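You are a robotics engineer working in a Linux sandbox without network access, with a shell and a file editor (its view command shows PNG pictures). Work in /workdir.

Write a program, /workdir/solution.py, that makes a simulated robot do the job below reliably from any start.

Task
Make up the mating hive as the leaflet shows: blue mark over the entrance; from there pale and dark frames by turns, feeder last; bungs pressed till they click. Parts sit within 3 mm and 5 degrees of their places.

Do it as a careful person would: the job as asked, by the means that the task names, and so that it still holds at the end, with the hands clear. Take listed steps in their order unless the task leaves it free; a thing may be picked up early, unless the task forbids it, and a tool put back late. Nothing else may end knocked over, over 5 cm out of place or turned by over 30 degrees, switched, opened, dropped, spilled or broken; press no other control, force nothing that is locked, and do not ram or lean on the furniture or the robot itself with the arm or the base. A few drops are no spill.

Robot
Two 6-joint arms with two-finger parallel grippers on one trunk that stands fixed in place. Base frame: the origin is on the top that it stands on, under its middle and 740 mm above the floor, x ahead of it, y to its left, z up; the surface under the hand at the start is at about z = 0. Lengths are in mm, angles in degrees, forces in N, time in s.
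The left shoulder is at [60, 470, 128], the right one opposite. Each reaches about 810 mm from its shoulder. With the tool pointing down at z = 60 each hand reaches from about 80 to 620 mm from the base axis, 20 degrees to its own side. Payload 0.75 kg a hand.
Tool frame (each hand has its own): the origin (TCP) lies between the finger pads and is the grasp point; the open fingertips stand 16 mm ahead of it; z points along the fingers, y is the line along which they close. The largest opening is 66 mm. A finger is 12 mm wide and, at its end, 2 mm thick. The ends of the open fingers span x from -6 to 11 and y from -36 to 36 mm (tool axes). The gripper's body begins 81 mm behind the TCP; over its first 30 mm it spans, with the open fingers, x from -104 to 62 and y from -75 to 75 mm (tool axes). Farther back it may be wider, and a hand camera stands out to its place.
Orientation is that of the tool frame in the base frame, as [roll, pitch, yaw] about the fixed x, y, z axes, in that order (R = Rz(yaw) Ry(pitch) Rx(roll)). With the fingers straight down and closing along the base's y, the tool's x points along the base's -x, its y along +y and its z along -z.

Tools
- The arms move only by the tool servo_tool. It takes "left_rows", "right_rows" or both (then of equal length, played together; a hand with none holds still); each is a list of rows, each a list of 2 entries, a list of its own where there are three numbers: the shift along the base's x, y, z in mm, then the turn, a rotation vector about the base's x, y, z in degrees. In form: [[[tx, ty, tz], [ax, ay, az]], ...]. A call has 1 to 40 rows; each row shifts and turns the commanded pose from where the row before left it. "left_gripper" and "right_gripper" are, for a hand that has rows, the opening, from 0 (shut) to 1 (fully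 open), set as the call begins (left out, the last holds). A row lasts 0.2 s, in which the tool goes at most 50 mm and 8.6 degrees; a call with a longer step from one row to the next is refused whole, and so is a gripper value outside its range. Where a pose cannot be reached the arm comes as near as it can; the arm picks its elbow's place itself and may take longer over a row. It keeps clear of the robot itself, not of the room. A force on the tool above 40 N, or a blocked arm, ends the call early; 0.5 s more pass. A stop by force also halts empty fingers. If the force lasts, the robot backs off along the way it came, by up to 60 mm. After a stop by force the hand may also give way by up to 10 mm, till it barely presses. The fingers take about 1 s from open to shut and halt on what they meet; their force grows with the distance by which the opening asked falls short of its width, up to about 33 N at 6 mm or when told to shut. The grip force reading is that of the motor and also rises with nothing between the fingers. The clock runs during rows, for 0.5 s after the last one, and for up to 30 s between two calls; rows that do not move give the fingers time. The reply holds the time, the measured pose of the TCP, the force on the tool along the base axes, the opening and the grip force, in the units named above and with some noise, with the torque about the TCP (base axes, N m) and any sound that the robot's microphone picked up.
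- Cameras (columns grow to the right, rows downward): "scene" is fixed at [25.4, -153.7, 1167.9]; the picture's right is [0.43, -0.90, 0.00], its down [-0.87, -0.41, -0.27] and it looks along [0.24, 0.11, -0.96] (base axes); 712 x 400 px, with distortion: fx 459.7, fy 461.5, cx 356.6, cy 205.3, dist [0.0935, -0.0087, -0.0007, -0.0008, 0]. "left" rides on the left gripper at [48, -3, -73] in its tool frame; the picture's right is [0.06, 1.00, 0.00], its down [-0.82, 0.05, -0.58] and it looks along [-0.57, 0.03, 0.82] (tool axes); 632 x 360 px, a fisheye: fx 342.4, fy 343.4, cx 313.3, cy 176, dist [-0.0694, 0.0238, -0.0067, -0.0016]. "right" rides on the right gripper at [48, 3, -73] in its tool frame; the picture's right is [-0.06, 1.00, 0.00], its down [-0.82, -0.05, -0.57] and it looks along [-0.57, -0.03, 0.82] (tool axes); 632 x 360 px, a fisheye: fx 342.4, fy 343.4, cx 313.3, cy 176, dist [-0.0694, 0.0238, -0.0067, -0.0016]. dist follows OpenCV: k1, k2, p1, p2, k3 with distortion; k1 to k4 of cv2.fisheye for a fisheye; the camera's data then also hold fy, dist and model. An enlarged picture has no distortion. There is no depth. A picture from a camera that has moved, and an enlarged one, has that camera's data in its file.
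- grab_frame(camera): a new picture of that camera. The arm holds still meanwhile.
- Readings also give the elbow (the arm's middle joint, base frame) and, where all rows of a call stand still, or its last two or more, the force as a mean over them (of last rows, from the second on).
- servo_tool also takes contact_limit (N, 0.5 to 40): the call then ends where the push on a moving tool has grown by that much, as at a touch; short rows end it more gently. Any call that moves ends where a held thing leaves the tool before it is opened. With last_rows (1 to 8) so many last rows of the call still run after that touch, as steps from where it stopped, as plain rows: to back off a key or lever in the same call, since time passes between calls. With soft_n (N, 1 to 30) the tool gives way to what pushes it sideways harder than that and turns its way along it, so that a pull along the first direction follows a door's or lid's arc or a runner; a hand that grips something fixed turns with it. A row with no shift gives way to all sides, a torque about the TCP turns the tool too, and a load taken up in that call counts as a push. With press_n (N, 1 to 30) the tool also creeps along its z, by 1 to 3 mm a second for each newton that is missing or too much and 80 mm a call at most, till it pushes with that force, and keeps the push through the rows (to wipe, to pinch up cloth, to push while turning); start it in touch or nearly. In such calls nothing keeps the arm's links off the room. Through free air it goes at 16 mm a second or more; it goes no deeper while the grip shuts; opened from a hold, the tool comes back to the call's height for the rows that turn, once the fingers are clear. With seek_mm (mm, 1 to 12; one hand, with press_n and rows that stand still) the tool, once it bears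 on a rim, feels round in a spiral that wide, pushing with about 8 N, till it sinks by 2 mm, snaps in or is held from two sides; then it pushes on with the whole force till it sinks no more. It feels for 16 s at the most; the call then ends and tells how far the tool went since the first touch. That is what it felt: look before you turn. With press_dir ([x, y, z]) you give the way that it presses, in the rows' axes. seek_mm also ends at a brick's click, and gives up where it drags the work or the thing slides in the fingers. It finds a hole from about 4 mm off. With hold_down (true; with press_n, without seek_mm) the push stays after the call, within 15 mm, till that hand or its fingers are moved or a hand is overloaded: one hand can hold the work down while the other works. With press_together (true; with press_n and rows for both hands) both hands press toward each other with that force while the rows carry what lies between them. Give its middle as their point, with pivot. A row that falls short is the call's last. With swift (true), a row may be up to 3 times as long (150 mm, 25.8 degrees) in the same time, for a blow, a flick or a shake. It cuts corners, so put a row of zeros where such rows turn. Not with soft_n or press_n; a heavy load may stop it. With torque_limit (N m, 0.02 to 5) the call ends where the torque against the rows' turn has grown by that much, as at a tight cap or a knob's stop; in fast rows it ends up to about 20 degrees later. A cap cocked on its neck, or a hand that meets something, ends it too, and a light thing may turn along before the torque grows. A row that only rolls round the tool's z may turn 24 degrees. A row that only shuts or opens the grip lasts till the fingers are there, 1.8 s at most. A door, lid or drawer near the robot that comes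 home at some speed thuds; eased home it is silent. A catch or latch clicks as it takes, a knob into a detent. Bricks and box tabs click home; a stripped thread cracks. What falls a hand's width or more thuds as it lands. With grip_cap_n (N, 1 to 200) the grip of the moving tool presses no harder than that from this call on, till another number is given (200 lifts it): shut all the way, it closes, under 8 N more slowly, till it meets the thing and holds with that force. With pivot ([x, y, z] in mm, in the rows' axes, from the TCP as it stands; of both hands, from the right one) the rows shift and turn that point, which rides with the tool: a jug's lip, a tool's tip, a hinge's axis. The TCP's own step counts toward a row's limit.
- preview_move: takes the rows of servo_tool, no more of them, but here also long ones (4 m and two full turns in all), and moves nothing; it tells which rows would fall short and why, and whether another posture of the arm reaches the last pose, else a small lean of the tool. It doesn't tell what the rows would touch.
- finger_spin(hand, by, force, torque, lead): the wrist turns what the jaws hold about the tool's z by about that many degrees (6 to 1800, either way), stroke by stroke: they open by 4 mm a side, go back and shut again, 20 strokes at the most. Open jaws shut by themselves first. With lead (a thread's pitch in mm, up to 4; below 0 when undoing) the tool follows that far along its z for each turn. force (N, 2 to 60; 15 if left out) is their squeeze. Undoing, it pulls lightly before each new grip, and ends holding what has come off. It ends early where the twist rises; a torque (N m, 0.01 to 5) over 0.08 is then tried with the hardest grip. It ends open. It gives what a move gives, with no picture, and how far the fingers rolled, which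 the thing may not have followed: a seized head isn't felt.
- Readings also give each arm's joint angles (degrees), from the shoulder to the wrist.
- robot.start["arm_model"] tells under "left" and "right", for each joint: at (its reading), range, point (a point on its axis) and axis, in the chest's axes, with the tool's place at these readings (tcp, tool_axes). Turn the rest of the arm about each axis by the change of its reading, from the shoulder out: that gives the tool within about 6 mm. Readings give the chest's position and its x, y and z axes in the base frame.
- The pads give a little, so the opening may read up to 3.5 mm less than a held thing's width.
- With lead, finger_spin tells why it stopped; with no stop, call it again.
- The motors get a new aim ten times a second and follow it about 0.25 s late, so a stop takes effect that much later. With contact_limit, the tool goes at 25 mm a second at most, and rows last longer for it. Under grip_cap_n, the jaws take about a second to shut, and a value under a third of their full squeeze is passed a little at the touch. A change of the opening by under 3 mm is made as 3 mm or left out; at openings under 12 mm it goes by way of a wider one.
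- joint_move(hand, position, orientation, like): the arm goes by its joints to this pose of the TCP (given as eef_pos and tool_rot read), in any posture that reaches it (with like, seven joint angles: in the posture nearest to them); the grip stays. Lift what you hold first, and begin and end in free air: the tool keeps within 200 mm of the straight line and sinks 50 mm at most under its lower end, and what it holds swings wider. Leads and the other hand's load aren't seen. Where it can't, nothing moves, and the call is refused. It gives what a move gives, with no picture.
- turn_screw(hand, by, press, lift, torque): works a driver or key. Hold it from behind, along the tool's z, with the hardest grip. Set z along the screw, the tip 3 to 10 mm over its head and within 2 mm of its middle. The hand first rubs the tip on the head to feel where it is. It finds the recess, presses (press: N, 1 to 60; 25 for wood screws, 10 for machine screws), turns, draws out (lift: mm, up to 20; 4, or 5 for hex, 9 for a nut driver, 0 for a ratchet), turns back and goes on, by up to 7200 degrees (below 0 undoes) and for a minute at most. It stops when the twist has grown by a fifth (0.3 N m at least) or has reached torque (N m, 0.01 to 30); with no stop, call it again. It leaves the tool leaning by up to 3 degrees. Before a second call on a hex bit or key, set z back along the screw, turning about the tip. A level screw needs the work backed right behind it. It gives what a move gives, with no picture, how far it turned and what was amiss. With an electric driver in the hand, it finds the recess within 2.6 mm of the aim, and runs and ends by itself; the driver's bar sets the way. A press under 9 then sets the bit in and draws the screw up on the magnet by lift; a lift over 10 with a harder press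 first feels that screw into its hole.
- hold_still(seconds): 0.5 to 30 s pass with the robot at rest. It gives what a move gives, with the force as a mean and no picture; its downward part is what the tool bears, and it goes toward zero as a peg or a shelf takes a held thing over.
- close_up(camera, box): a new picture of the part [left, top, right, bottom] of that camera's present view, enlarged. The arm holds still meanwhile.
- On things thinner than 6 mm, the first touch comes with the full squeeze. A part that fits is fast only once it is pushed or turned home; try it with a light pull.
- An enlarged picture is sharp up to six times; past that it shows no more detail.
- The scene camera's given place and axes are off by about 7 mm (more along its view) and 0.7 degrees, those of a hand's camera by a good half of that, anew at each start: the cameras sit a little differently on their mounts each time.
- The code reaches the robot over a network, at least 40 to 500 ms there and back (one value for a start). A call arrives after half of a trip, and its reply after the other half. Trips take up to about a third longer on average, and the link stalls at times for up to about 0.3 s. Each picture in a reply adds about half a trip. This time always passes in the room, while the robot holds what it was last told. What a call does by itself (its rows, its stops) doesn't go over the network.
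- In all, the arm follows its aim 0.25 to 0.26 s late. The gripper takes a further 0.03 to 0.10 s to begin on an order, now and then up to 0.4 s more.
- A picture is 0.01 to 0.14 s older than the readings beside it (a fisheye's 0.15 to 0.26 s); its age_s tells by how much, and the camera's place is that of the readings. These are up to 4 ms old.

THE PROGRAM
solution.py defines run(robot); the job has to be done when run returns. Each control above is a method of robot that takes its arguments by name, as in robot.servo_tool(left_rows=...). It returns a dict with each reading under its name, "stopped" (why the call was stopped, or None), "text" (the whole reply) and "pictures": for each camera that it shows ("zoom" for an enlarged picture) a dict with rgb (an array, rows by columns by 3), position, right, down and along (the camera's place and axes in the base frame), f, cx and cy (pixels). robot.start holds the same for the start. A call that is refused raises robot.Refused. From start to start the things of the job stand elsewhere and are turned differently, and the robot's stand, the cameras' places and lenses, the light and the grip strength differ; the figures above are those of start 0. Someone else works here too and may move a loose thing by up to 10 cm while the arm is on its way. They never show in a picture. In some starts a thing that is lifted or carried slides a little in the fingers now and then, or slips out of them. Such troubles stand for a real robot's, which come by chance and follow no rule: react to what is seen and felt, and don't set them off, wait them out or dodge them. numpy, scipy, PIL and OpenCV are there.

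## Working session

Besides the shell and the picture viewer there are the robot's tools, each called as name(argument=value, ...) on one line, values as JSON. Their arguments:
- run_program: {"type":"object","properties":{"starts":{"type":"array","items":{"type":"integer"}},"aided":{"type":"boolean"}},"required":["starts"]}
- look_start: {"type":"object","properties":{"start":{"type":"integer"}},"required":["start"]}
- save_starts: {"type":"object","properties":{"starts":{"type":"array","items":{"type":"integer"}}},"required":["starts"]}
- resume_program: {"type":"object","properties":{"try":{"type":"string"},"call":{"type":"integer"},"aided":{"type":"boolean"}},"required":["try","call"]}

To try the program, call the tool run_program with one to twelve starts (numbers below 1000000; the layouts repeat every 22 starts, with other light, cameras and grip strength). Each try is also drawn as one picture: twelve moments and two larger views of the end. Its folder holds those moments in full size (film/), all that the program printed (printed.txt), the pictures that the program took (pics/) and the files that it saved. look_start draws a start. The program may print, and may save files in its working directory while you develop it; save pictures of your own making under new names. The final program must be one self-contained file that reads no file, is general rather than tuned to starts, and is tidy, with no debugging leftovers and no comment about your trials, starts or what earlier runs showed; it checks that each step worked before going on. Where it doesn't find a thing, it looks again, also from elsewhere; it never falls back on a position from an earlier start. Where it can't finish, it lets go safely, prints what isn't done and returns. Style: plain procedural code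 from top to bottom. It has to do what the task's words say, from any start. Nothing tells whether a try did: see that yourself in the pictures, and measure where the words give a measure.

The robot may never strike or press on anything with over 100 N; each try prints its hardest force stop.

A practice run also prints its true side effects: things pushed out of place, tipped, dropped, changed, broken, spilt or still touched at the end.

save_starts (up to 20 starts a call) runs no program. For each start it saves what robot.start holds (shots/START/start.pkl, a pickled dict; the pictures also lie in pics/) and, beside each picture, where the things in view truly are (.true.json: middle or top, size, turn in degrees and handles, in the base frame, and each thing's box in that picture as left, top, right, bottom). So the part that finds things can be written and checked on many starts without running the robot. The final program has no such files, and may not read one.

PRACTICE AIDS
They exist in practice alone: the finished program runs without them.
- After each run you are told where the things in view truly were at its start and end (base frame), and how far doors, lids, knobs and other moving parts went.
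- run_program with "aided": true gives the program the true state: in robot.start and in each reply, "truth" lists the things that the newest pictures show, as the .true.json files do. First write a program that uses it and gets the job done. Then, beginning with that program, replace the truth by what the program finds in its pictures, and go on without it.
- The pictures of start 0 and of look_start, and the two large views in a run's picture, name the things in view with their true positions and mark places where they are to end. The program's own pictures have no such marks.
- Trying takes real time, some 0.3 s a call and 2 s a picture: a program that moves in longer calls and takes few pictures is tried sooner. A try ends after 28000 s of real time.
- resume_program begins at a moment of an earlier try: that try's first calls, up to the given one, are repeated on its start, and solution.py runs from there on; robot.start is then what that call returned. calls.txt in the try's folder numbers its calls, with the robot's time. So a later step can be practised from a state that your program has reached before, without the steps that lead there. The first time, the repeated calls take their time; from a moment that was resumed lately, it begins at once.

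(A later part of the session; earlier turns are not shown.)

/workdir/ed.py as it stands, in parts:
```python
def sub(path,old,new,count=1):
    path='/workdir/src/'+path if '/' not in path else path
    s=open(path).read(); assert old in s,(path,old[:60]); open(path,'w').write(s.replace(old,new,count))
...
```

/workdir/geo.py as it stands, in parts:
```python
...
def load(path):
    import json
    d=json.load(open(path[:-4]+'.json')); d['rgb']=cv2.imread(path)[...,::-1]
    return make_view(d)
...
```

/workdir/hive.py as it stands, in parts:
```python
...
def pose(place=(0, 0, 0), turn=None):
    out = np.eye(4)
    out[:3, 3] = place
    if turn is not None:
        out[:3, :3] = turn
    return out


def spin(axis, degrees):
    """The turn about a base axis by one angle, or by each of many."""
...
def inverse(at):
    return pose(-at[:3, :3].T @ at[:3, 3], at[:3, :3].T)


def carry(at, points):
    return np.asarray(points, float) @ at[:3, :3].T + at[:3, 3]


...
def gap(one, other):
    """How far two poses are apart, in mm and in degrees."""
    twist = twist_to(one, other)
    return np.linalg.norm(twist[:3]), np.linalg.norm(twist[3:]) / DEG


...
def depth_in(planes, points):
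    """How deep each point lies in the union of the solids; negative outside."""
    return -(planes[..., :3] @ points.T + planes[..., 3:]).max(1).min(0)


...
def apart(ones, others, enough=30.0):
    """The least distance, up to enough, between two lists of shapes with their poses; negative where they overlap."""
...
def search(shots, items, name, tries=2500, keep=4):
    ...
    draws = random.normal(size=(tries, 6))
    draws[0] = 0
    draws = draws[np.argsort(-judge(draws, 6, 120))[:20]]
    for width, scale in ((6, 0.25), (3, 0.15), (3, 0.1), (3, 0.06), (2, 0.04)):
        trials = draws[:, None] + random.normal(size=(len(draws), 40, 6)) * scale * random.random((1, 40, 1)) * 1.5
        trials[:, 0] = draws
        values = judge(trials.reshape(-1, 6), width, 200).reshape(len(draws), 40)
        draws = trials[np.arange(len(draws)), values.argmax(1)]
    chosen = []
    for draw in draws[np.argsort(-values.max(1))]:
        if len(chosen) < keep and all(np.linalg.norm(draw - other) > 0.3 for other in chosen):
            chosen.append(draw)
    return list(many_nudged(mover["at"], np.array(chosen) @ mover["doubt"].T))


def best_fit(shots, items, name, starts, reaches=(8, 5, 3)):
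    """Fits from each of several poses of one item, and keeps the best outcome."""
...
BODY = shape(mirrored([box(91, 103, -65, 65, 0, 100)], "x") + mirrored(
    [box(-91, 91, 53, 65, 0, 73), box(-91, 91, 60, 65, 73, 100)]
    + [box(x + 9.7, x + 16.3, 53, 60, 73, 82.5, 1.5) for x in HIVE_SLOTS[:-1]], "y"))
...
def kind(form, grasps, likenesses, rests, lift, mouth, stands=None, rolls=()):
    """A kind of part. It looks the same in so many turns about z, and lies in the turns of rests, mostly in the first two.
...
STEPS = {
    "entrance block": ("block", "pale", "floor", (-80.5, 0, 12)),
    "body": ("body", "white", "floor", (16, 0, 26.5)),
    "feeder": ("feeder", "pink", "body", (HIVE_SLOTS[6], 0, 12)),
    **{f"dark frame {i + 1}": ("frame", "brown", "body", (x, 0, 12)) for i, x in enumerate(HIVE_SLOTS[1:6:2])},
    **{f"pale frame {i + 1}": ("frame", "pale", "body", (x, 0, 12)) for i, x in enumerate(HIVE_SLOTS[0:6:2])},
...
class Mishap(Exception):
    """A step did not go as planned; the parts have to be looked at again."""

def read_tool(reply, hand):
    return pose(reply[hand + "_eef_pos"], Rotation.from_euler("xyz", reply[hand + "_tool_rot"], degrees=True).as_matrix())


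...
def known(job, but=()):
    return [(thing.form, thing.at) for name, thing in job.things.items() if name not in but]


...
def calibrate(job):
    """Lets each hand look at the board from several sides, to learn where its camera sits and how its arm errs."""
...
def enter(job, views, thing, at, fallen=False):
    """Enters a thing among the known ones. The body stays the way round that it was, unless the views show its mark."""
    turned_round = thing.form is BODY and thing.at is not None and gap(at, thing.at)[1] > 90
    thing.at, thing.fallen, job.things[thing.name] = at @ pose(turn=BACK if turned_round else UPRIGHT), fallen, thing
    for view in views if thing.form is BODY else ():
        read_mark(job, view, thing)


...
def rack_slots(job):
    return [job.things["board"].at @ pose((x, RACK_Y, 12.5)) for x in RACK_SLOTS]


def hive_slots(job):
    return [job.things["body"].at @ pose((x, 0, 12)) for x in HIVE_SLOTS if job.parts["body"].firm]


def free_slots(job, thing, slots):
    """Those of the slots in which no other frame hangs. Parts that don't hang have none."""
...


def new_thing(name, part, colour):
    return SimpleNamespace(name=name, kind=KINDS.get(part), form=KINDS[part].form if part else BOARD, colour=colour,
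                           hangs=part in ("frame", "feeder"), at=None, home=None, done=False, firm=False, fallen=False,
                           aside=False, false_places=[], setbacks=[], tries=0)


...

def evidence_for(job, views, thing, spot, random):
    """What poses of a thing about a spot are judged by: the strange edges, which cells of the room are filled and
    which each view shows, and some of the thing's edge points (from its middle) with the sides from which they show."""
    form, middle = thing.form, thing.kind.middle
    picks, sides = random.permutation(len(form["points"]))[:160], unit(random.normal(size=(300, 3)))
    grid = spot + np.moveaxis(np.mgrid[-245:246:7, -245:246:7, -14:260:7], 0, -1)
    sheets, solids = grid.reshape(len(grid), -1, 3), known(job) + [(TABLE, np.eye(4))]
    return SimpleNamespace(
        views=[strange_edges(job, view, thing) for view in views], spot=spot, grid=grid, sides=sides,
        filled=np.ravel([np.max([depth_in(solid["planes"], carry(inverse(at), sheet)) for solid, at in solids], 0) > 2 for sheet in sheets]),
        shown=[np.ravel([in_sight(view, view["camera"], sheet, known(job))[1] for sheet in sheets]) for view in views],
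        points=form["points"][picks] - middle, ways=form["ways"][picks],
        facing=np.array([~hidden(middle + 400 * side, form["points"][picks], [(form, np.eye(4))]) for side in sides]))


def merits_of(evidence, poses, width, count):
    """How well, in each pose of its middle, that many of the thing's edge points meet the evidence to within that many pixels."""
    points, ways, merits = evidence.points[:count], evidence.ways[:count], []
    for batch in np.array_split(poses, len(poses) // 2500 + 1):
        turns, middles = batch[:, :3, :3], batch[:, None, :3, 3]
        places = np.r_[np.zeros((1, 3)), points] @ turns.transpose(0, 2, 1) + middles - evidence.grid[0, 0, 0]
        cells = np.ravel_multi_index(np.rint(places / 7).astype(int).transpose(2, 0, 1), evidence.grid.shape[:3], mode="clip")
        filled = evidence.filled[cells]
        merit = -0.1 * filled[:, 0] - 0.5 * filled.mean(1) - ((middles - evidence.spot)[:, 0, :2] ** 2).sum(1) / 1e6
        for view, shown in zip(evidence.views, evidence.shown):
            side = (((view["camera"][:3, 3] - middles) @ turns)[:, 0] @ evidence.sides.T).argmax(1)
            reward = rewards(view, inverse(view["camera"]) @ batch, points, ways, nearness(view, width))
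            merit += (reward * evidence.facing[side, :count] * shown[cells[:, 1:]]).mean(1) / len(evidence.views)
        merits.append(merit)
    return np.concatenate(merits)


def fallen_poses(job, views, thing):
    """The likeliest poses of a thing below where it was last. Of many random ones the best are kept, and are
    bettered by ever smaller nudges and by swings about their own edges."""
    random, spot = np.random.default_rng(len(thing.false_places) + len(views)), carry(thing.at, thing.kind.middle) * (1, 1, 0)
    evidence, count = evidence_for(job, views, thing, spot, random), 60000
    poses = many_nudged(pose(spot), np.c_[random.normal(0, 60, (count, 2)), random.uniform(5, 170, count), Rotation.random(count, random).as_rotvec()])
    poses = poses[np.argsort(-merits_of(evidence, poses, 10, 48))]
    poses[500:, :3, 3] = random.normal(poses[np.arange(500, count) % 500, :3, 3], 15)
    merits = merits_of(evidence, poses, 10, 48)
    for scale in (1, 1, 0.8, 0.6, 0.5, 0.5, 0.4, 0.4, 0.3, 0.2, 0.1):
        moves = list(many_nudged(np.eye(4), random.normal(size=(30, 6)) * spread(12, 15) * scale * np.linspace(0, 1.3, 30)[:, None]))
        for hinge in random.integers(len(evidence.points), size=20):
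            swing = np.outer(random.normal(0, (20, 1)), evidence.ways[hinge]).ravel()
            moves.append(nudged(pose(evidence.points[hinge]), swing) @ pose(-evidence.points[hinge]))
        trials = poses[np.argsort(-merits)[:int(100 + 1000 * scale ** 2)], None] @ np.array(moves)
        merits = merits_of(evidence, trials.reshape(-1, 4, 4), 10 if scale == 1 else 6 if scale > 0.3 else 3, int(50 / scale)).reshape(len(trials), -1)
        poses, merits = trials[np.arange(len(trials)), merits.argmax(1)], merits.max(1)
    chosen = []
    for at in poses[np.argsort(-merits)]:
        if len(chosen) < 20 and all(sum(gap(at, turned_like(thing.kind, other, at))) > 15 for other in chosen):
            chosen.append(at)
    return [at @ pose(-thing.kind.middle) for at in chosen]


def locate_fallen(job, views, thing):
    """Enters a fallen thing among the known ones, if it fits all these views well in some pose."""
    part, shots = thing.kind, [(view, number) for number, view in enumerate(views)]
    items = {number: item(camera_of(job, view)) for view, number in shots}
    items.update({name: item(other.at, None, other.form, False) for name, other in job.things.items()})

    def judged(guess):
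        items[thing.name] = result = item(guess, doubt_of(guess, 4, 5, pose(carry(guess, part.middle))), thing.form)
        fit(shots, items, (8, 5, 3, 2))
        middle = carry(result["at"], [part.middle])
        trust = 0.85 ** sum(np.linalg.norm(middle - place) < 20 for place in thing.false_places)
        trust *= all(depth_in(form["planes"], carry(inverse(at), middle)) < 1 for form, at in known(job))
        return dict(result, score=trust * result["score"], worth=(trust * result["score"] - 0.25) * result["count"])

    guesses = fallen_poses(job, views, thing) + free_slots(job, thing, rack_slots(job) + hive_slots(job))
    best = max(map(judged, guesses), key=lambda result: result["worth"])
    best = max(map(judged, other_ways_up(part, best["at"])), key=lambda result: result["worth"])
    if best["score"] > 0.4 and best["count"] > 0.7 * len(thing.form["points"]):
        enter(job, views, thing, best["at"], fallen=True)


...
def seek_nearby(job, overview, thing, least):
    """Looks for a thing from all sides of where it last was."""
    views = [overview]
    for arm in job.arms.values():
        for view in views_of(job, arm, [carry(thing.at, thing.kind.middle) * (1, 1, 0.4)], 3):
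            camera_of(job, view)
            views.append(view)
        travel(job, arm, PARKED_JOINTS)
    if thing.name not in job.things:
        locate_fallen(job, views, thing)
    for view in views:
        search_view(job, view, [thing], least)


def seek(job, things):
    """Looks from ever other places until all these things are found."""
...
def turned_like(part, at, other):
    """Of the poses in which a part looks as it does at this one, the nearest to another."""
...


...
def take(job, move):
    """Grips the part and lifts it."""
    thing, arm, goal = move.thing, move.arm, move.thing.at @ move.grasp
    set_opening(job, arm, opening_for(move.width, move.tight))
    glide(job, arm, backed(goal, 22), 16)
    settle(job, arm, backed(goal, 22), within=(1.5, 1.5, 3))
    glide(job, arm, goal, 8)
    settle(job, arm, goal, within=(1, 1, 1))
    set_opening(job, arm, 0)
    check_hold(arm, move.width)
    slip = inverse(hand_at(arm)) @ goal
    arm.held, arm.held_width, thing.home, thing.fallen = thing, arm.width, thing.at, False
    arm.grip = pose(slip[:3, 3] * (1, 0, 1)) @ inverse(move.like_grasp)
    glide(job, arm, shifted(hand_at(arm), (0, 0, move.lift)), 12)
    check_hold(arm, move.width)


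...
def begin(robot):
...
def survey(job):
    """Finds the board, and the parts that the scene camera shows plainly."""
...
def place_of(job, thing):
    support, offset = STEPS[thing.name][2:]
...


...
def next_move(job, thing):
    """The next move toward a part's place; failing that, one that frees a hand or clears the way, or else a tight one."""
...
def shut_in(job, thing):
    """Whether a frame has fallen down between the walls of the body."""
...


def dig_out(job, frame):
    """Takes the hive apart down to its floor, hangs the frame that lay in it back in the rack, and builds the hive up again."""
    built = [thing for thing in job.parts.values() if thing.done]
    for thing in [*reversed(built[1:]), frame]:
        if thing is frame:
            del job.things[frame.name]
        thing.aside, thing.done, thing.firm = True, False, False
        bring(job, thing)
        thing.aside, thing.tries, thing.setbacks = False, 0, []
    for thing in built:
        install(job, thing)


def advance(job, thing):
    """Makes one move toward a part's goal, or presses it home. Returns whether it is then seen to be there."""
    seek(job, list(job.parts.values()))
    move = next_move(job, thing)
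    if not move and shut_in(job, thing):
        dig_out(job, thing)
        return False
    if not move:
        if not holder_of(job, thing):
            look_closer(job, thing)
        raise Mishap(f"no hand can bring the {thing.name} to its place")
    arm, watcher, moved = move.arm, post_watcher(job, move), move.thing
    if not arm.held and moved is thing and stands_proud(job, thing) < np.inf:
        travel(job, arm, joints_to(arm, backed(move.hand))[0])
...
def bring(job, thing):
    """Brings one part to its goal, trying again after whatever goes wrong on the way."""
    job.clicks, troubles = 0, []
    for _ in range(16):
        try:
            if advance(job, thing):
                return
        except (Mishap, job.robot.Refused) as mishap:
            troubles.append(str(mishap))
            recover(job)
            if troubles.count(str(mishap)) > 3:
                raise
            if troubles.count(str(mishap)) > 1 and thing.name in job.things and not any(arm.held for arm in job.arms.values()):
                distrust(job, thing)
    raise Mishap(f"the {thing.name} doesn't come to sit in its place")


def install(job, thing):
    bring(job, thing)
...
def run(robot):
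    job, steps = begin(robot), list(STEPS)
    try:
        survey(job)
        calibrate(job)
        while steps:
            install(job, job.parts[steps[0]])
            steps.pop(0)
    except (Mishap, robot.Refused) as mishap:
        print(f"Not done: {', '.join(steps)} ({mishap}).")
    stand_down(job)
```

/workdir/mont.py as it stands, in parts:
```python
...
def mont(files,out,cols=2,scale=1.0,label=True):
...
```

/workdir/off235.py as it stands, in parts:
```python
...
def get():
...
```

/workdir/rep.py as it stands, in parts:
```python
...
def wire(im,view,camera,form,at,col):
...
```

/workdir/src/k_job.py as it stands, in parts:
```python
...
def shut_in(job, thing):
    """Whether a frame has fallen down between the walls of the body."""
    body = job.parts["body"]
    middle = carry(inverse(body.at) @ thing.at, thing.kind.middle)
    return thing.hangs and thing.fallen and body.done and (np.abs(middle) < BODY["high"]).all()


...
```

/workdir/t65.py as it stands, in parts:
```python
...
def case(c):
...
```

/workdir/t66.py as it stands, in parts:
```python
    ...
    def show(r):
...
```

```bash
cd /workdir && for r in 039_start53 040_start46 041_start61; do echo "== $r"; cat runs/$r/printed.txt | cut -c1-400; grep -E "PLAN|FALLEN|MISHAP|DONE|tight" runs/$r/log.txt | cut -c1-170 | head -40; done
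```

```text
== 039_start53
(0.0, '/workdir/runs/038_start53/ck_seek326.pkl') dark frame 1
dark frame 1: the right hand is held up; body x2; dark frame 1 x2 613
[  60 c353] FALLEN dark frame 1 [8, 9, 10, 11, 12, 13, 14] ([372.0, -39.0, 28.0], 'tilt', 86)
[  61 c353] PLAN15 dark frame 1 none
[  62 c353] PLAN16 dark frame 1 none
[  63 c353] PLAN17 dark frame 1 none
[  63 c353] PLAN18 dark frame 1 none
[  64 c353]    tight
[  64 c353] PLAN19 dark frame 1 none
[  64 c353] PLAN20 feeder right  w 31.6 tip [-3.  0. 75.] roll 0 lean 40>40@1 camunder goal [ 253.  -221.1   12.5]
[ 121 c387] PLAN26 body right  w 5 tip [  0. -62.  81.] roll 0 lean 0>0@0 camtop goal [  98.8 -208.5    0. ]
[ 235 c444] FALLEN dark frame 1 [38, 39, 40, 41, 42, 43, 44] ([371.0, -40.0, 29.0], 'tilt', 88)
[ 249 c446] PLAN45 dark frame 1 right  w 31.6 tip [-0. -0. 80.] roll 0 lean 12>10@-60 camunder REST [ 240.2 -368.3   17.8]
[ 269 c461] MISHAP the right hand is held up @ ['advance', 'take', 'settle']
[ 276 c466] PLAN47 dark frame 1 none
[ 276 c466] PLAN48 dark frame 1 none
[ 277 c466] PLAN49 dark frame 1 none
[ 278 c466] PLAN50 dark frame 1 none
[ 281 c468]    tight
[ 281 c468] PLAN51 dark frame 1 right  w 31.6 tip [-0.  0. 80.] roll 0 lean 12>10@-60 camunder REST [ 240.2 -368.3   17.8]
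[ 322 c500] PLAN56 dark frame 1 right  w 31.6 tip [ 3.  0. 75.] roll 0 lean 48>40@1 camtop goal [ 379.  -219.1   12.5]
[ 383 c535] PLAN62 entrance block right  w 12 tip [-0.  0.  3.] roll -0 lean 0>0@-47 camtop goal [294.3 -44.7  21.5]
[ 422 c564] DONE entrance block 1 [-0.  0. -0.] [ 0.  -0.   0.2]
[ 422 c564] PLAN68 body right  w 5 tip [ -0. -62.  81.] roll -0 lean 0>0@-47 camunder goal [390.8 -43.3  36.1]
[ 432 c569] PLAN71 body right  w 5 tip [ -0. -63.  81.] roll -0 lean 0>0@-47 camunder goal [390.8 -43.3  36.1]
[ 475 c596] DONE body 2 [-0.3 -0.2 -0.1] [-0.1 -0.   0.1]
[ 475 c596] PLAN77 feeder right  w 31.6 tip [ 3. -0. 75.] roll 0 lean 36>35@1 camtop goal [468.5 -42.2  48.1]
[ 535 c632] DONE feeder 1 [ 0.2  0.5 -0.1] [ 0.1 -0.2  0.1]
[ 535 c632] PLAN84 dark frame 1 right  w 31.6 tip [ 1.  0. 74.] roll 0 lean 15>15@1 camtop goal [338.5 -44.3  48. ]
[ 605 c673] DONE dark frame 1 2 [-0.  -0.3 -0. ] [-0.   0.1 -0.3]
== 040_start46
(0.0, '/workdir/runs/038_start46/ck_seek263.pkl') dark frame 1
dark frame 1 x2 535
[  60 c287] FALLEN dark frame 1 [8, 9, 10, 11, 12, 13, 14] ([321.0, -52.0, 73.0], 'tilt', 79)
[  61 c287] PLAN15 dark frame 1 none
[  62 c287] PLAN16 dark frame 1 none
[  62 c287] PLAN17 dark frame 1 none
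[  63 c287] PLAN18 dark frame 1 none
[  63 c287]    tight
[  63 c287] PLAN19 dark frame 1 none
[  64 c287] PLAN20 feeder right  w 31.6 tip [-3.  0. 75.] roll 0 lean 35>35@1 camunder goal [ 240.9 -223.8   12.5]
[ 129 c327] PLAN26 body right  w 5 tip [  2. -62.  81.] roll -0 lean 10>10@-90 camtop goal [  86.7 -211.     0. ]
[ 244 c386] FALLEN dark frame 1 [38, 39, 40, 41, 42, 43, 44] ([229.0, -45.0, 28.0], 'tilt', 94)
[ 255 c388] PLAN45 dark frame 1 right  w 31.6 tip [-0.  0. 80.] roll -18 lean 19>10@-90 camunder REST [ 269.5 -364.9   17.8]
[ 299 c421] PLAN50 dark frame 1 right  w 31.6 tip [ 3. -0. 75.] roll -0 lean 48>40@1 camtop goal [ 366.9 -222.    12.5]
[ 349 c452] PLAN56 entrance block right  w 12 tip [-0. -0.  3.] roll -0 lean 0>0@-4 camtop goal [282.6 -47.9  21.6]
[ 383 c478] DONE entrance block 1 [ 0.4 -0.4 -0. ] [-0. -0.  0.]
[ 384 c479] PLAN62 body right  w 5 tip [  2. -62.  81.] roll -1 lean 10>10@1 camtop goal [379.1 -46.5  36.3]
[ 427 c511] DONE body 1 [ 0.4 -0.1 -0.2] [-0.  -0.  -0.1]
[ 427 c511] PLAN68 feeder right  w 31.6 tip [ 3. -0. 75.] roll -0 lean 35>35@1 camtop goal [457.4 -45.6  48.3]
[ 471 c543] DONE feeder 1 [-0.2  0.7 -0.2] [ 0.1 -0.2  0.1]
[ 471 c543] PLAN75 dark frame 1 right  w 31.6 tip [ 1.  0. 74.] roll 0 lean 10>10@1 camtop goal [327.4 -47.2  47.9]
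[ 528 c575] DONE dark frame 1 2 [-0.5 -0.1 -0.1] [ 0.   0.2 -0.1]
== 041_start61
(0.0, '/workdir/runs/038_start61/ck_seek769.pkl') red bung
red bung x3 297
[  68 c795] FALLEN red bung [8, 9, 10, 11, 12, 13, 14] ([361.0, -18.0, 153.0], 'tilt', 179)
[  83 c797] PLAN15 red bung right  w 32.0 tip [ 2.  0. 13.] roll -1 lean 51>40@180 camunder REST [ 118.  -212.8   15.3]
[ 152 c832] PLAN19 red bung right  w 32.0 tip [ 3.  0. 13.] roll -0 lean 49>45@61 camtop goal [461.7 -49.8 136.4]
[ 247 c867] PLAN24 red bung right  w 32.0 tip [-2. -0. 12.] roll 1 lean 19>20@60 camunder goal [461.7 -49.8 136.4]
[ 291 c887] DONE red bung 3 [-0.3  0.  -0.2] [ 0.4  1.5 -0.2]
```

```bash
cd /workdir && for r in runs/038_*; do echo "== $r"; cat $r/printed.txt | cut -c1-400; grep -E "DROP|FALLEN|GAVEUP" $r/log.txt | cut -c1-150 | head -30; done; ls runs/03[78]*/landed*.pkl | wc -l; cat cases.py | head -30; cat rep.py
```

```text
== runs/038_start46
['entrance block ok2', 'feeder ok2', 'dark frame 1: no hand can bring the dark fra', 'pale frame 1 ok3', 'pale frame 2 ok2', 'roof ok2'] 2090
[ 171 c67] DROP entrance block 0.09 [217. 167.  74.]
[ 242 c100] FALLEN entrance block [39, 40, 41, 42, 43, 44, 45] ([221.0, 167.0, 17.0], 'tilt', 1)
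[ 375 c172] DROP feeder 0.19 [ 385. -189.  202.]
[ 424 c199] FALLEN feeder [64, 65, 66, 67] ([366.0, -222.0, 56.0], 'tilt', 1)
[ 511 c247] DROP dark frame 1 0.73 [314. -97. 200.]
[ 579 c278] FALLEN dark frame 1 [84, 85, 86, 87, 88, 89, 90] ([321.0, -52.0, 73.0], 'tilt', 79)
[ 699 c320] FALLEN dark frame 1 [116, 117, 118, 119, 120, 121, 122] ([321.0, -52.0, 74.0], 'tilt', 79)
[ 815 c357] FALLEN dark frame 1 [141, 142, 143, 144, 145, 146, 147] False
[ 911 c386] FALLEN dark frame 1 [159, 160, 161, 162, 163, 164, 165] False
[1132 c438] FALLEN dark frame 1 [199, 200, 201, 202, 203, 204, 205] ([321.0, -52.0, 74.0], 'tilt', 79)
[1163 c445] GAVEUP dark frame 1 no hand can bring the dark frame 1 to its place
[1308 c535] DROP pale frame 1 0.74 [306. -92. 202.]
[1378 c567] FALLEN pale frame 1 [240, 241, 242, 243, 244, 245, 246] ([306.0, -84.0, 174.0], 'tilt', 15)
[1514 c653] DROP pale frame 2 0.98 [354. -51. 190.]
[1590 c686] FALLEN pale frame 2 [269, 270, 271, 272, 273, 274, 275] ([355.0, -48.0, 95.0], 'tilt', 3)
[1969 c897] DROP roof 0.78 [ 400. -135.  228.]
[2022 c923] FALLEN roof [318, 319, 320, 321] ([393.0, -183.0, 122.0], 'tilt', 47)
== runs/038_start53
['entrance block ok3', 'feeder ok3', 'dark frame 1: no hand can bring the dark fra', 'pale frame 1: no hand can bring the pale fra', 'pale frame 2: the right arm has no clear way', 'inner cover ok4', 'roof ok2'] 3575
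[ 189 c75] DROP entrance block 0.09 [284. 115.  68.]
[ 260 c109] FALLEN entrance block [36, 37, 38, 39, 40, 41, 42] ([284.0, 116.0, 17.0], 'tilt', 2)
[ 406 c188] DROP feeder 0.19 [ 398. -186.  206.]
[ 457 c216] FALLEN feeder [61, 62, 63, 64] ([402.0, -217.0, 63.0], 'tilt', 79)
[ 614 c309] DROP dark frame 1 0.73 [327. -98. 202.]
[ 689 c343] FALLEN dark frame 1 [88, 89, 90, 91, 92, 93, 94] ([372.0, -39.0, 28.0], 'tilt', 86)
[ 840 c392] FALLEN dark frame 1 [128, 129, 130, 131, 132, 133, 134] ([371.0, -39.0, 29.0], 'tilt', 87)
[ 969 c430] FALLEN dark frame 1 [155, 156, 157, 158, 159, 160, 161] False
[1026 c441] GAVEUP dark frame 1 no hand can bring the dark frame 1 to its place
[1179 c537] DROP pale frame 1 0.74 [318. -89. 200.]
[1259 c570] FALLEN pale frame 1 [201, 202, 203, 204, 205, 206, 207] False
[1367 c601] FALLEN pale frame 1 [219, 220, 221, 222, 223, 224, 225] False
[1460 c632] FALLEN pale frame 1 [237, 238, 239, 240, 241, 242, 243] False
[1554 c654] FALLEN pale frame 1 [257, 258, 259, 260] False
[1649 c684] FALLEN pale frame 1 [272, 273, 274, 275, 276, 277, 278] False
[1851 c739] FALLEN pale frame 1 [312, 313, 314, 315, 316, 317, 318] False
[1998 c801] FALLEN pale frame 1 [333, 334, 335, 336, 337, 338, 339] False
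[2213 c850] FALLEN pale frame 1 [374, 375, 376, 377, 378, 379, 380] False
[2407 c887] FALLEN pale frame 1 [408, 409, 410, 411, 412, 413, 414] False
[2602 c940] FALLEN pale frame 1 [448, 449, 450, 451, 452, 453, 454] False
[2646 c949] GAVEUP pale frame 1 no hand can bring the pale frame 1 to its place
[2700 c971] GAVEUP pale frame 2 the right arm has no clear way
[3419 c1418] DROP roof 0.98 [390. -52. 204.]
[3492 c1452] FALLEN roof [541, 542, 543, 544, 545, 546, 547] ([392.0, -42.0, 169.0], 'tilt', 0)
== runs/038_start61
['entrance block ok3', 'feeder ok2', 'dark frame 1 ok3', 'dark frame 2 ok3', 'pale frame 2 ok3', 'yellow bung ok4', 'red bung: the right arm has no clear way'] 1709
[ 249 c114] DROP feeder 0.06 [ 396. -213.  201.]
[ 299 c141] FALLEN feeder [44, 45, 46, 47] ([378.0, -231.0, 89.0], 'tilt', 53)
[ 390 c190] DROP dark frame 1 0.06 [ 269. -220.  162.]
[ 446 c218] FALLEN dark frame 1 [62, 63, 64, 65, 66] False
[ 549 c263] DROP dark frame 2 0.18 [ 363. -202.  161.]
[ 601 c290] FALLEN dark frame 2 [85, 86, 87, 88] ([375.0, -216.0, 63.0], 'tilt', 79)
[ 893 c471] DROP pale frame 2 0.96 [377. -53. 186.]
[ 988 c506] FALLEN pale frame 2 [129, 130, 131, 132, 133, 134, 135] ([377.0, -52.0, 95.0], 'tilt', 4)
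[1189 c626] DROP yellow bung 0.48 [259. 111.  96.]
[1267 c659] FALLEN yellow bung [165, 166, 167, 168, 169, 170, 171] False
[1451 c752] DROP red bung 0.87 [397. -30. 197.]
[1521 c785] FALLEN red bung [196, 197, 198, 199, 200, 201, 202] ([361.0, -17.0, 154.0], 'tilt', 179)
[1611 c808] GAVEUP red bung the right arm has no clear way
== runs/038_start78
['entrance block ok5', 'feeder ok2', 'dark frame 1: no hand can bring the dark fra', 'pale frame 1: no hand can bring the pale fra', 'pale frame 2 ok2', 'yellow bung ok3', 'red bung ok3', 'roof ok2'] 2960
[ 256 c89] DROP entrance block 0.09 [194. 124.  41.]
[ 327 c122] FALLEN entrance block [64, 65, 66, 67, 68, 69, 70] ([194.0, 123.0, 6.0], 'tilt', 86)
[ 582 c270] DROP feeder 0.19 [ 391. -183.  205.]
[ 633 c297] FALLEN feeder [102, 103, 104, 105] ([389.0, -217.0, 63.0], 'tilt', 1)
[ 713 c339] DROP dark frame 1 0.73 [323. -89. 203.]
[ 783 c372] FALLEN dark frame 1 [122, 123, 124, 125, 126, 127, 128] False
[ 978 c418] FALLEN dark frame 1 [165, 166, 167, 168, 169, 170, 171] ([396.0, -36.0, 29.0], 'tilt', 87)
[1087 c455] FALLEN dark frame 1 [192, 193, 194, 195, 196, 197, 198] ([396.0, -36.0, 29.0], 'tilt', 87)
[1134 c466] GAVEUP dark frame 1 no hand can bring the dark frame 1 to its place
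[1263 c549] DROP pale frame 1 0.74 [314. -84. 197.]
[1333 c582] FALLEN pale frame 1 [236, 237, 238, 239, 240, 241, 242] False
[1467 c629] FALLEN pale frame 1 [264, 265, 266, 267, 268, 269, 270] ([312.0, -39.0, 76.0], 'tilt', 79)
[1583 c670] FALLEN pale frame 1 [296, 297, 298, 299, 300, 301, 302] ([312.0, -39.0, 75.0], 'tilt', 79)
[1697 c708] FALLEN pale frame 1 [323, 324, 325, 326, 327, 328, 329] False
[1874 c752] FALLEN pale frame 1 [360, 361, 362, 363, 364, 365, 366] False
[2086 c807] FALLEN pale frame 1 [400, 401, 402, 403, 404, 405, 406] False
[2222 c859] FALLEN pale frame 1 [423, 424, 425, 426, 427, 428, 429] ([311.0, -42.0, 75.0], 'tilt', 79)
[2265 c870] GAVEUP pale frame 1 no hand can bring the pale frame 1 to its place
[2293 c883] DROP pale frame 2 0.98 [361. -42. 187.]
[2360 c917] FALLEN pale frame 2 [453, 454, 455, 456, 457, 458, 459] ([362.0, -42.0, 92.0], 'tilt', 1)
[2823 c1169] DROP roof 0.78 [ 423. -120.  208.]
[2884 c1198] FALLEN roof [511, 512, 513, 514, 515] ([398.0, -205.0, 73.0], 'tilt', 38)
96
# practice only: the landed parts of the drop experiments
from rep import *
KEY={'entr':'entrance','body':'hive body','feed':'frame feeder','dark':'dark comb','pale':'pale wax','inne':'inner cover','yell':'queen cell','red ':'feed bung','roof':'hive roof'}
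def listing(pattern='037_*'):
    out=[]
    for d in sorted(glob.glob('/workdir/runs/'+pattern)):
        for f in sorted(glob.glob(d+'/landed*.pkl')):
            out.append((d.split('/')[-1],pickle.load(open(f,'rb'))))
    return out
def case(run,c):
    views=[]
    for n in c['ns']:
        job,v,thing,st=load(run,n); views+=v
    off=job.things['board'].at@pose(-c['board'])
    T=[]
    for x in c['truth']:
        m=carry(off,x['centre'])
        if KEY[thing.name[:4]] in x['name'] and not any(o.kind is thing.kind and o.colour==thing.colour and x['tilt']<4 and np.linalg.norm(carry(o.at,o.kind.middle)-m)<6 for o in job.things.values()) and all(np.linalg.norm(m-y['m'])>3 for y in T): T.append(dict(x,m=m))
    return job,views,thing,T
def crop(view,im,m,size=260,out=240):
    p=carry(inverse(view['camera']),m); c=to_pixels(view,p); r=size/2*view['f']/np.linalg.norm(p); s=out/2/r
    return cv2.warpAffine(im,np.array([[s,0,out/2-s*c[0]],[0,s,out/2-s*c[1]]]),(out,out),flags=cv2.INTER_CUBIC)
# offline replay of saved states (practice only)
import pickle,dev,json,glob,builtins
import hive
from hive import *
exec(open('/workdir/devhook.py').read(),vars(hive)); from hive import snap,unsnap,overlay
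def picture(d,call):
    import os
    calls=[int(l.split()[0]) for l in open(d+'/calls.txt') if 'grab_frame' in l or 'close_up' in l]
    files=sorted((f for f in glob.glob(d+'/pics/*.png') if not os.path.basename(f).startswith('000_')),key=lambda f:int(os.path.basename(f).split('_')[0]))
    return files[calls.index(call)-len(calls)] if len(files)<len(calls) else files[calls.index(call)]
def load(run,n):
    d=glob.glob(f'/workdir/runs/{run}*')[0]; st=pickle.load(open(f'{d}/st{n:03d}.pkl','rb'))
    class R:
        def preview_move(s,**k): return {'text':''}
    job=unsnap(R(),st); views=[]
    for v in st['views']:
        f=picture(d,v['call']) if v['arm'] else f"{d}/mosaic{v['call']}.png"
        rgb=cv2.GaussianBlur(cv2.imread(f)[...,::-1].astype(np.float32),(0,0),.7)
        v=dict(v,rgb=rgb,gx=cv2.Scharr(rgb,cv2.CV_32F,1,0,scale=1/32),gy=cv2.Scharr(rgb,cv2.CV_32F,0,1,scale=1/32),arm=v['arm'] and job.arms[v['arm']])
        views.append(screen_arms(job,v,hand_at(v['arm'],v['joints'])@v['arm'].mount if v['arm'] else job.scene_camera))
    return job,views,({**job.parts,**job.things}.get(st.get('thing'))),st
def wire(im,view,camera,form,at,col):
    for solid in form['corners'].reshape(-1,8,3):
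        for a,b,_,_ in EDGES:
            p=carry(inverse(camera)@at,np.linspace(solid[a],solid[b],8))
            if p[:,2].min()>10: cv2.polylines(im,[np.round(to_pixels(view,p)*8).astype(np.int32)],False,col,1,cv2.LINE_AA,3)
def bgr(view,gamma=1): return (255*(np.clip(view['rgb'],0,255)/255)**gamma).astype(np.uint8)[...,::-1].copy()
```

```bash
cd /workdir && cp -r src src_ctx11 && cat > e16.py <<'EOF'
from ed import sub
T='src/i_tumble.py'; K='src/k_job.py'
sub(T,'''def evidence_for(job, views, thing, spot, random):
    """What poses of a thing about a spot are judged by: the strange edges, which cells of the room are filled and
    which each view shows, and some of the thing's edge points (from its middle) with the sides from which they show."""
    form, middle = thing.form, thing.kind.middle
''','''def evidence_for(job, views, thing, random):
    """What poses of a thing below where it was last are judged by: the strange edges, which cells of the room are filled and
    which each view shows, and some of the thing's edge points (from its middle) with the sides from which they show."""
    form, middle, spot = thing.form, thing.kind.middle, carry(thing.at, thing.kind.middle) * (1, 1, 0)
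''')
sub(T,'''def merits_of(evidence, poses, width, count):
    """How well, in each pose of its middle, that many of the thing's edge points meet the evidence to within that many pixels."""
''','''def merits_of(evidence, poses, width, count, may_touch=False):
    """How well, in each pose of its middle, that many of the thing's edge points meet the evidence to within that many pixels."""
''')
sub(T,'''        filled = evidence.filled[cells]
''','''        filled = evidence.filled[cells] & (not may_touch)
''')
sub(T,'''def fallen_poses(job, views, thing):
    """The likeliest poses of a thing below where it was last. Of many random ones the best are kept, and are
    bettered by ever smaller nudges and by swings about their own edges."""
    random, spot = np.random.default_rng(len(thing.false_places) + len(views)), carry(thing.at, thing.kind.middle) * (1, 1, 0)
    evidence, count = evidence_for(job, views, thing, spot, random), 60000
''','''def distinct(part, poses, count):
    """The part's poses for the first so many of these poses of its middle that differ clearly from each other."""
    chosen = []
    for at in poses:
        if len(chosen) < count and all(sum(gap(at, turned_like(part, other, at))) > 15 for other in chosen):
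            chosen.append(at)
    return [at @ pose(-part.middle) for at in chosen]


def fallen_poses(evidence, part, random):
    """The likeliest poses of a part. Of many random ones the best are kept, and are
    bettered by ever smaller nudges and by swings about their own edges."""
    spot, count = evidence.spot, 60000
''')
sub(T,'''    chosen = []
    for at in poses[np.argsort(-merits)]:
        if len(chosen) < 20 and all(sum(gap(at, turned_like(thing.kind, other, at))) > 15 for other in chosen):
            chosen.append(at)
    return [at @ pose(-thing.kind.middle) for at in chosen]


def locate_fallen''','''    return distinct(part, poses[np.argsort(-merits)], 20)


def wedged_poses(job, evidence, part, gaps):
    """The likeliest poses in which a frame is caught by a corner, on end or aslant, in one of these gaps of the hive."""
    if not gaps:
        return []
    stances = np.array([pose((0, y, z), spin("x", turn)) for y, z, turn in product(range(-18, 19, 3), range(14, 70, 3), range(0, 360, 4))])
    profile = np.unique((part.form["corners"] - part.middle) * (0, 1, 1), axis=0)
    corners = (profile @ stances[:, :3, :3].transpose(0, 2, 1) + stances[:, None, :3, 3]).transpose(1, 0, 2)
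    walls = [job.things["body"], job.things["floor"]]
    depths = np.max([depth_in(wall.form["planes"], carry(inverse(wall.at) @ gaps[0], corner)) for wall in walls for corner in corners], 0)
    poses = np.concatenate([at @ pose((x, 0, 0)) @ stances[np.abs(depths) < 2.5] for at in gaps for x in (-6, -2, 2, 6)])
    return distinct(part, poses[np.argsort(-merits_of(evidence, poses, 3, 160, may_touch=True))], 16)


def locate_fallen''')
sub(T,'''    guesses = fallen_poses(job, views, thing) + free_slots(job, thing, rack_slots(job) + hive_slots(job))
''','''    random = np.random.default_rng(thing.searches)
    evidence, gaps = evidence_for(job, views, thing, random), free_slots(job, thing, hive_slots(job))
    guesses = fallen_poses(evidence, part, random) + wedged_poses(job, evidence, part, gaps) + gaps + free_slots(job, thing, rack_slots(job))
''')
sub(T,'''    views = [overview]
    for arm''','''    views = [overview]
    thing.searches += 1
    for arm''')
sub('src/i_survey.py','setbacks=[], tries=0)','setbacks=[], tries=0, searches=0)')
sub('src/j_work.py','''    arm.held, arm.held_width, thing.home, thing.fallen = thing, arm.width, thing.at, False
''','''    arm.held, arm.held_width = thing, arm.width
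    thing.home, thing.fallen, thing.searches = thing.at, False, 0
''')
sub('src/f_motion.py','''def read_tool(''','''class Stuck(Exception):
    """A step has failed so often that the job is given up."""


def read_tool(''')
sub(K,'''def dig_out(job, frame):
    """Takes the hive apart down to its floor, hangs the frame that lay in it back in the rack, and builds the hive up again."""
    built = [thing for thing in job.parts.values() if thing.done]
''','''def vanished(job, thing):
    """Whether a frame that left the fingers has been looked for in vain so often that the body must be hiding it."""
    return thing.hangs and thing.home is not None and thing.searches > 2 and thing.name not in job.things and job.parts["body"].done


def dig_out(job, frame):
    """Takes the hive apart down to its floor, hangs the frame that lay in it back in the rack, and builds the hive up again.

    A frame that can't be seen is given as much room as if it hung in its place."""
    if frame.name not in job.things:
        enter(job, [], frame, place_of(job, frame))
    built = [thing for thing in job.parts.values() if thing.done]
''')
sub(K,'''    seek(job, list(job.parts.values()))
    move = next_move(job, thing)
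    if not move and shut_in(job, thing):
''','''    if vanished(job, thing):
        dig_out(job, thing)
    seek(job, list(job.parts.values()))
    move = next_move(job, thing)
    if shut_in(job, thing) and (not move or len(thing.setbacks) > 2):
''')
sub(K,'''            if troubles.count(str(mishap)) > 3:
                raise
''','''            if troubles.count(str(mishap)) > 3:
                raise Stuck(mishap) from mishap
''')
sub(K,'''    raise Mishap(f"the {thing.name} doesn't come to sit in its place")''','''    raise Stuck(f"the {thing.name} doesn't come to sit in its place")''')
sub(K,'''    job, steps = begin(robot), list(STEPS)
    try:
        survey(job)
        calibrate(job)
        while steps:
            install(job, job.parts[steps[0]])
            steps.pop(0)
    except (Mishap, robot.Refused) as mishap:
        print(f"Not done: {', '.join(steps)} ({mishap}).")
''','''    job = begin(robot)
    try:
        survey(job)
        calibrate(job)
        for thing in job.parts.values():
            install(job, thing)
    except (Stuck, Mishap, robot.Refused) as trouble:
        print(f"Not done: {', '.join(name for name, thing in job.parts.items() if not thing.done)} ({trouble}).")
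''')
EOF
cat ed.py; PYTHONPATH=/workdir python3 e16.py && python3 build.py && python3 undef.py hive.py | grep -v "unused local"; cmp solution.py solution_clean_044.py; grep -n "def depth_in" -A6 hive.py; grep -n "def apart" -A16 hive.py; cat build.py
```

```text
def sub(path,old,new,count=1):
    path='/workdir/src/'+path if '/' not in path else path
    s=open(path).read(); assert old in s,(path,old[:60]); open(path,'w').write(s.replace(old,new,count))
def cut(path,start,end,new):
    path='/workdir/src/'+path if '/' not in path else path
    s=open(path).read(); a=s.index(start); b=s.index(end,a+1) if end else len(s); open(path,'w').write(s[:a]+new+s[b:])
unused globals ['bung_grasps', 'frame_grasps', 'run']
122:def depth_in(planes, points):
123-    """How deep each point lies in the union of the solids; negative outside."""
124-    return -(planes[..., :3] @ points.T + planes[..., 3:]).max(1).min(0)
125-
126-
127-def shape(solids, rings=(), drums=(), pitch=5.0):
128-    """rings are circles (x, y, z, radius); drums are cylinders about z (radius, z0, z1)."""
158:def apart(ones, others, enough=30.0):
159-    """The least distance, up to enough, between two lists of shapes with their poses; negative where they overlap."""
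160-    least = enough
161-    for one, other in product(ones, others):
162-        for (form, at), (solid, solid_at) in ((one, other), (other, one)):
163-            into = inverse(solid_at) @ at
164-            corners = carry(into, form["corners"])
165-            if (corners.min(0) > solid["high"] + least).any() or (corners.max(0) < solid["low"] - least).any():
166-                break
167-            points = carry(into, form["hull"])
168-            points = points[((points > solid["low"] - max(least, 0)) & (points < solid["high"] + max(least, 0))).all(1)]
169-            least = min(least, -depth_in(solid["planes"], points).max(initial=-enough))
170-    return least
171-
172-
173-# ---------------------------------------------------------------------------
174-# The arms' kinematics. Joint angles are in degrees, and the left arm mirrors the right one.
import glob,sys
def build(out='hive.py',extra=()):
    s=''.join(open(f).read() for f in sorted(glob.glob('/workdir/src/*.py')))
    for f in extra: s+='\n\n'+open(f).read()
    open('/workdir/'+out,'w').write(s)
if __name__=='__main__':
    build('hive.py')
    if len(sys.argv)>1: build('solution.py',[a for a in sys.argv[1:] if a!='-'])
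```

```bash
cd /workdir && cat > e17.py <<'EOF'
from ed import sub
sub('src/k_job.py','''    return thing.hangs and thing.fallen and body.done and (np.abs(middle) < BODY["high"]).all()
''','''    hanging = middle[2] > 50 and thing.at[2, 2] > 0.95
    return thing.hangs and thing.fallen and body.done and not hanging and (np.abs(middle) < BODY["high"]).all()
''')
EOF
PYTHONPATH=/workdir python3 e17.py && python3 build.py && cat > t67.py <<'EOF'
from t65 import *
for c in sys.argv[1:]:
    job,views,thing,true=case(c); t0=time.time(); job.things.pop(thing.name,0); thing.searches=1
    locate_fallen(job,views,thing); m=carry(inverse(job.things['board'].at)@thing.at,thing.kind.middle)
    print(c,thing.name in job.things,f'd{np.linalg.norm(m-true):.0f} tilt{np.degrees(np.arccos(thing.at[2,2])):.0f} shut_in',shut_in(job,thing),f'{time.time()-t0:.0f}s',flush=True)
import resource; print(resource.getrusage(0).ru_maxrss//1000,'MB')
EOF
export OMP_NUM_THREADS=1 OPENBLAS_NUM_THREADS=1; timeout 400 python3 t67.py 235 038_start53:201 > o1.txt 2>&1 & timeout 400 python3 t67.py 235b 038_start78:236 > o2.txt 2>&1; wait; cat o1.txt o2.txt
```

```text
235 True d2 tilt92 shut_in True 40s
038_start53:201 True d2 tilt103 shut_in True 44s
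479 MB
235b True d2 tilt92 shut_in True 41s
038_start78:236 True d14 tilt157 shut_in True 43s
476 MB
```

```bash
cd /workdir && cat > t68.py <<'EOF'
from t65 import *
import mont
for c in sys.argv[1:]:
    job,views,thing,true=case(c); t0=time.time(); job.things.pop(thing.name,0); thing.searches=1; part=thing.kind
    if ':' in c:
        run,n=c.split(':'); d=pickle.load(open(f'runs/{run}/landed{int(n):03d}.pkl','rb')); print({(t['name'],tuple(np.array(t['centre'])-d['board']),t['tilt']) for t in d['truth'] if (t.get('tilt') or 0)>2})
    R=[]; old=hive.fit
    def spy(shots,items,*a,**k):
        r=old(shots,items,*a,**k); R.append(dict(items[thing.name])); return r
    hive.fit=spy; locate_fallen(job,views,thing); hive.fit=old
    for k,r in sorted(enumerate(R),key=lambda r:-(r[1]['score']-.25)*r[1]['count'])[:8]:
        m=carry(inverse(job.things['board'].at)@r['at'],part.middle); print(k,m.round(),f"t{np.degrees(np.arccos(r['at'][2,2])):.0f} {r['count']}/{r['score']:.2f}={(r['score']-.25)*r['count']:.0f} ap{apart([(thing.form,r['at'])],known(job,[thing.name]),3):.0f}")
    ims=[]
    for v in views[1:]:
        im=bgr(v); wire(im,v,v['camera'],thing.form,thing.at,(255,0,255)); ims.append(im)
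    mont.mont(ims,'v/a1.jpg',2)
EOF
timeout 300 python3 t68.py 038_start78:236
```

```text
{('pale wax frame', (np.float64(-61.0), np.float64(-2.0), np.float64(76.0)), 79), ('dark comb frame', (np.float64(22.0), np.float64(4.0), np.float64(29.0)), 88), ('hive inner cover', (np.float64(-18.0), np.float64(406.0), np.float64(22.0)), 3)}
32 [-63. -15.  81.] t157 560/0.40=83 ap-6
34 [-64.   4.  81.] t174 512/0.41=80 ap-6
45 [-64. -15.  81.] t157 514/0.40=79 ap-6
20 [-63.  -7.  77.] t113 628/0.36=67 ap-6
21 [-63.  -7.  78.] t112 627/0.35=60 ap-6
35 [-64.  -2.  99.] t4 732/0.33=58 ap-2
23 [-63. -12.  74.] t98 552/0.34=50 ap-6
28 [-64. -12.  98.] t12 745/0.31=41 ap-6
```

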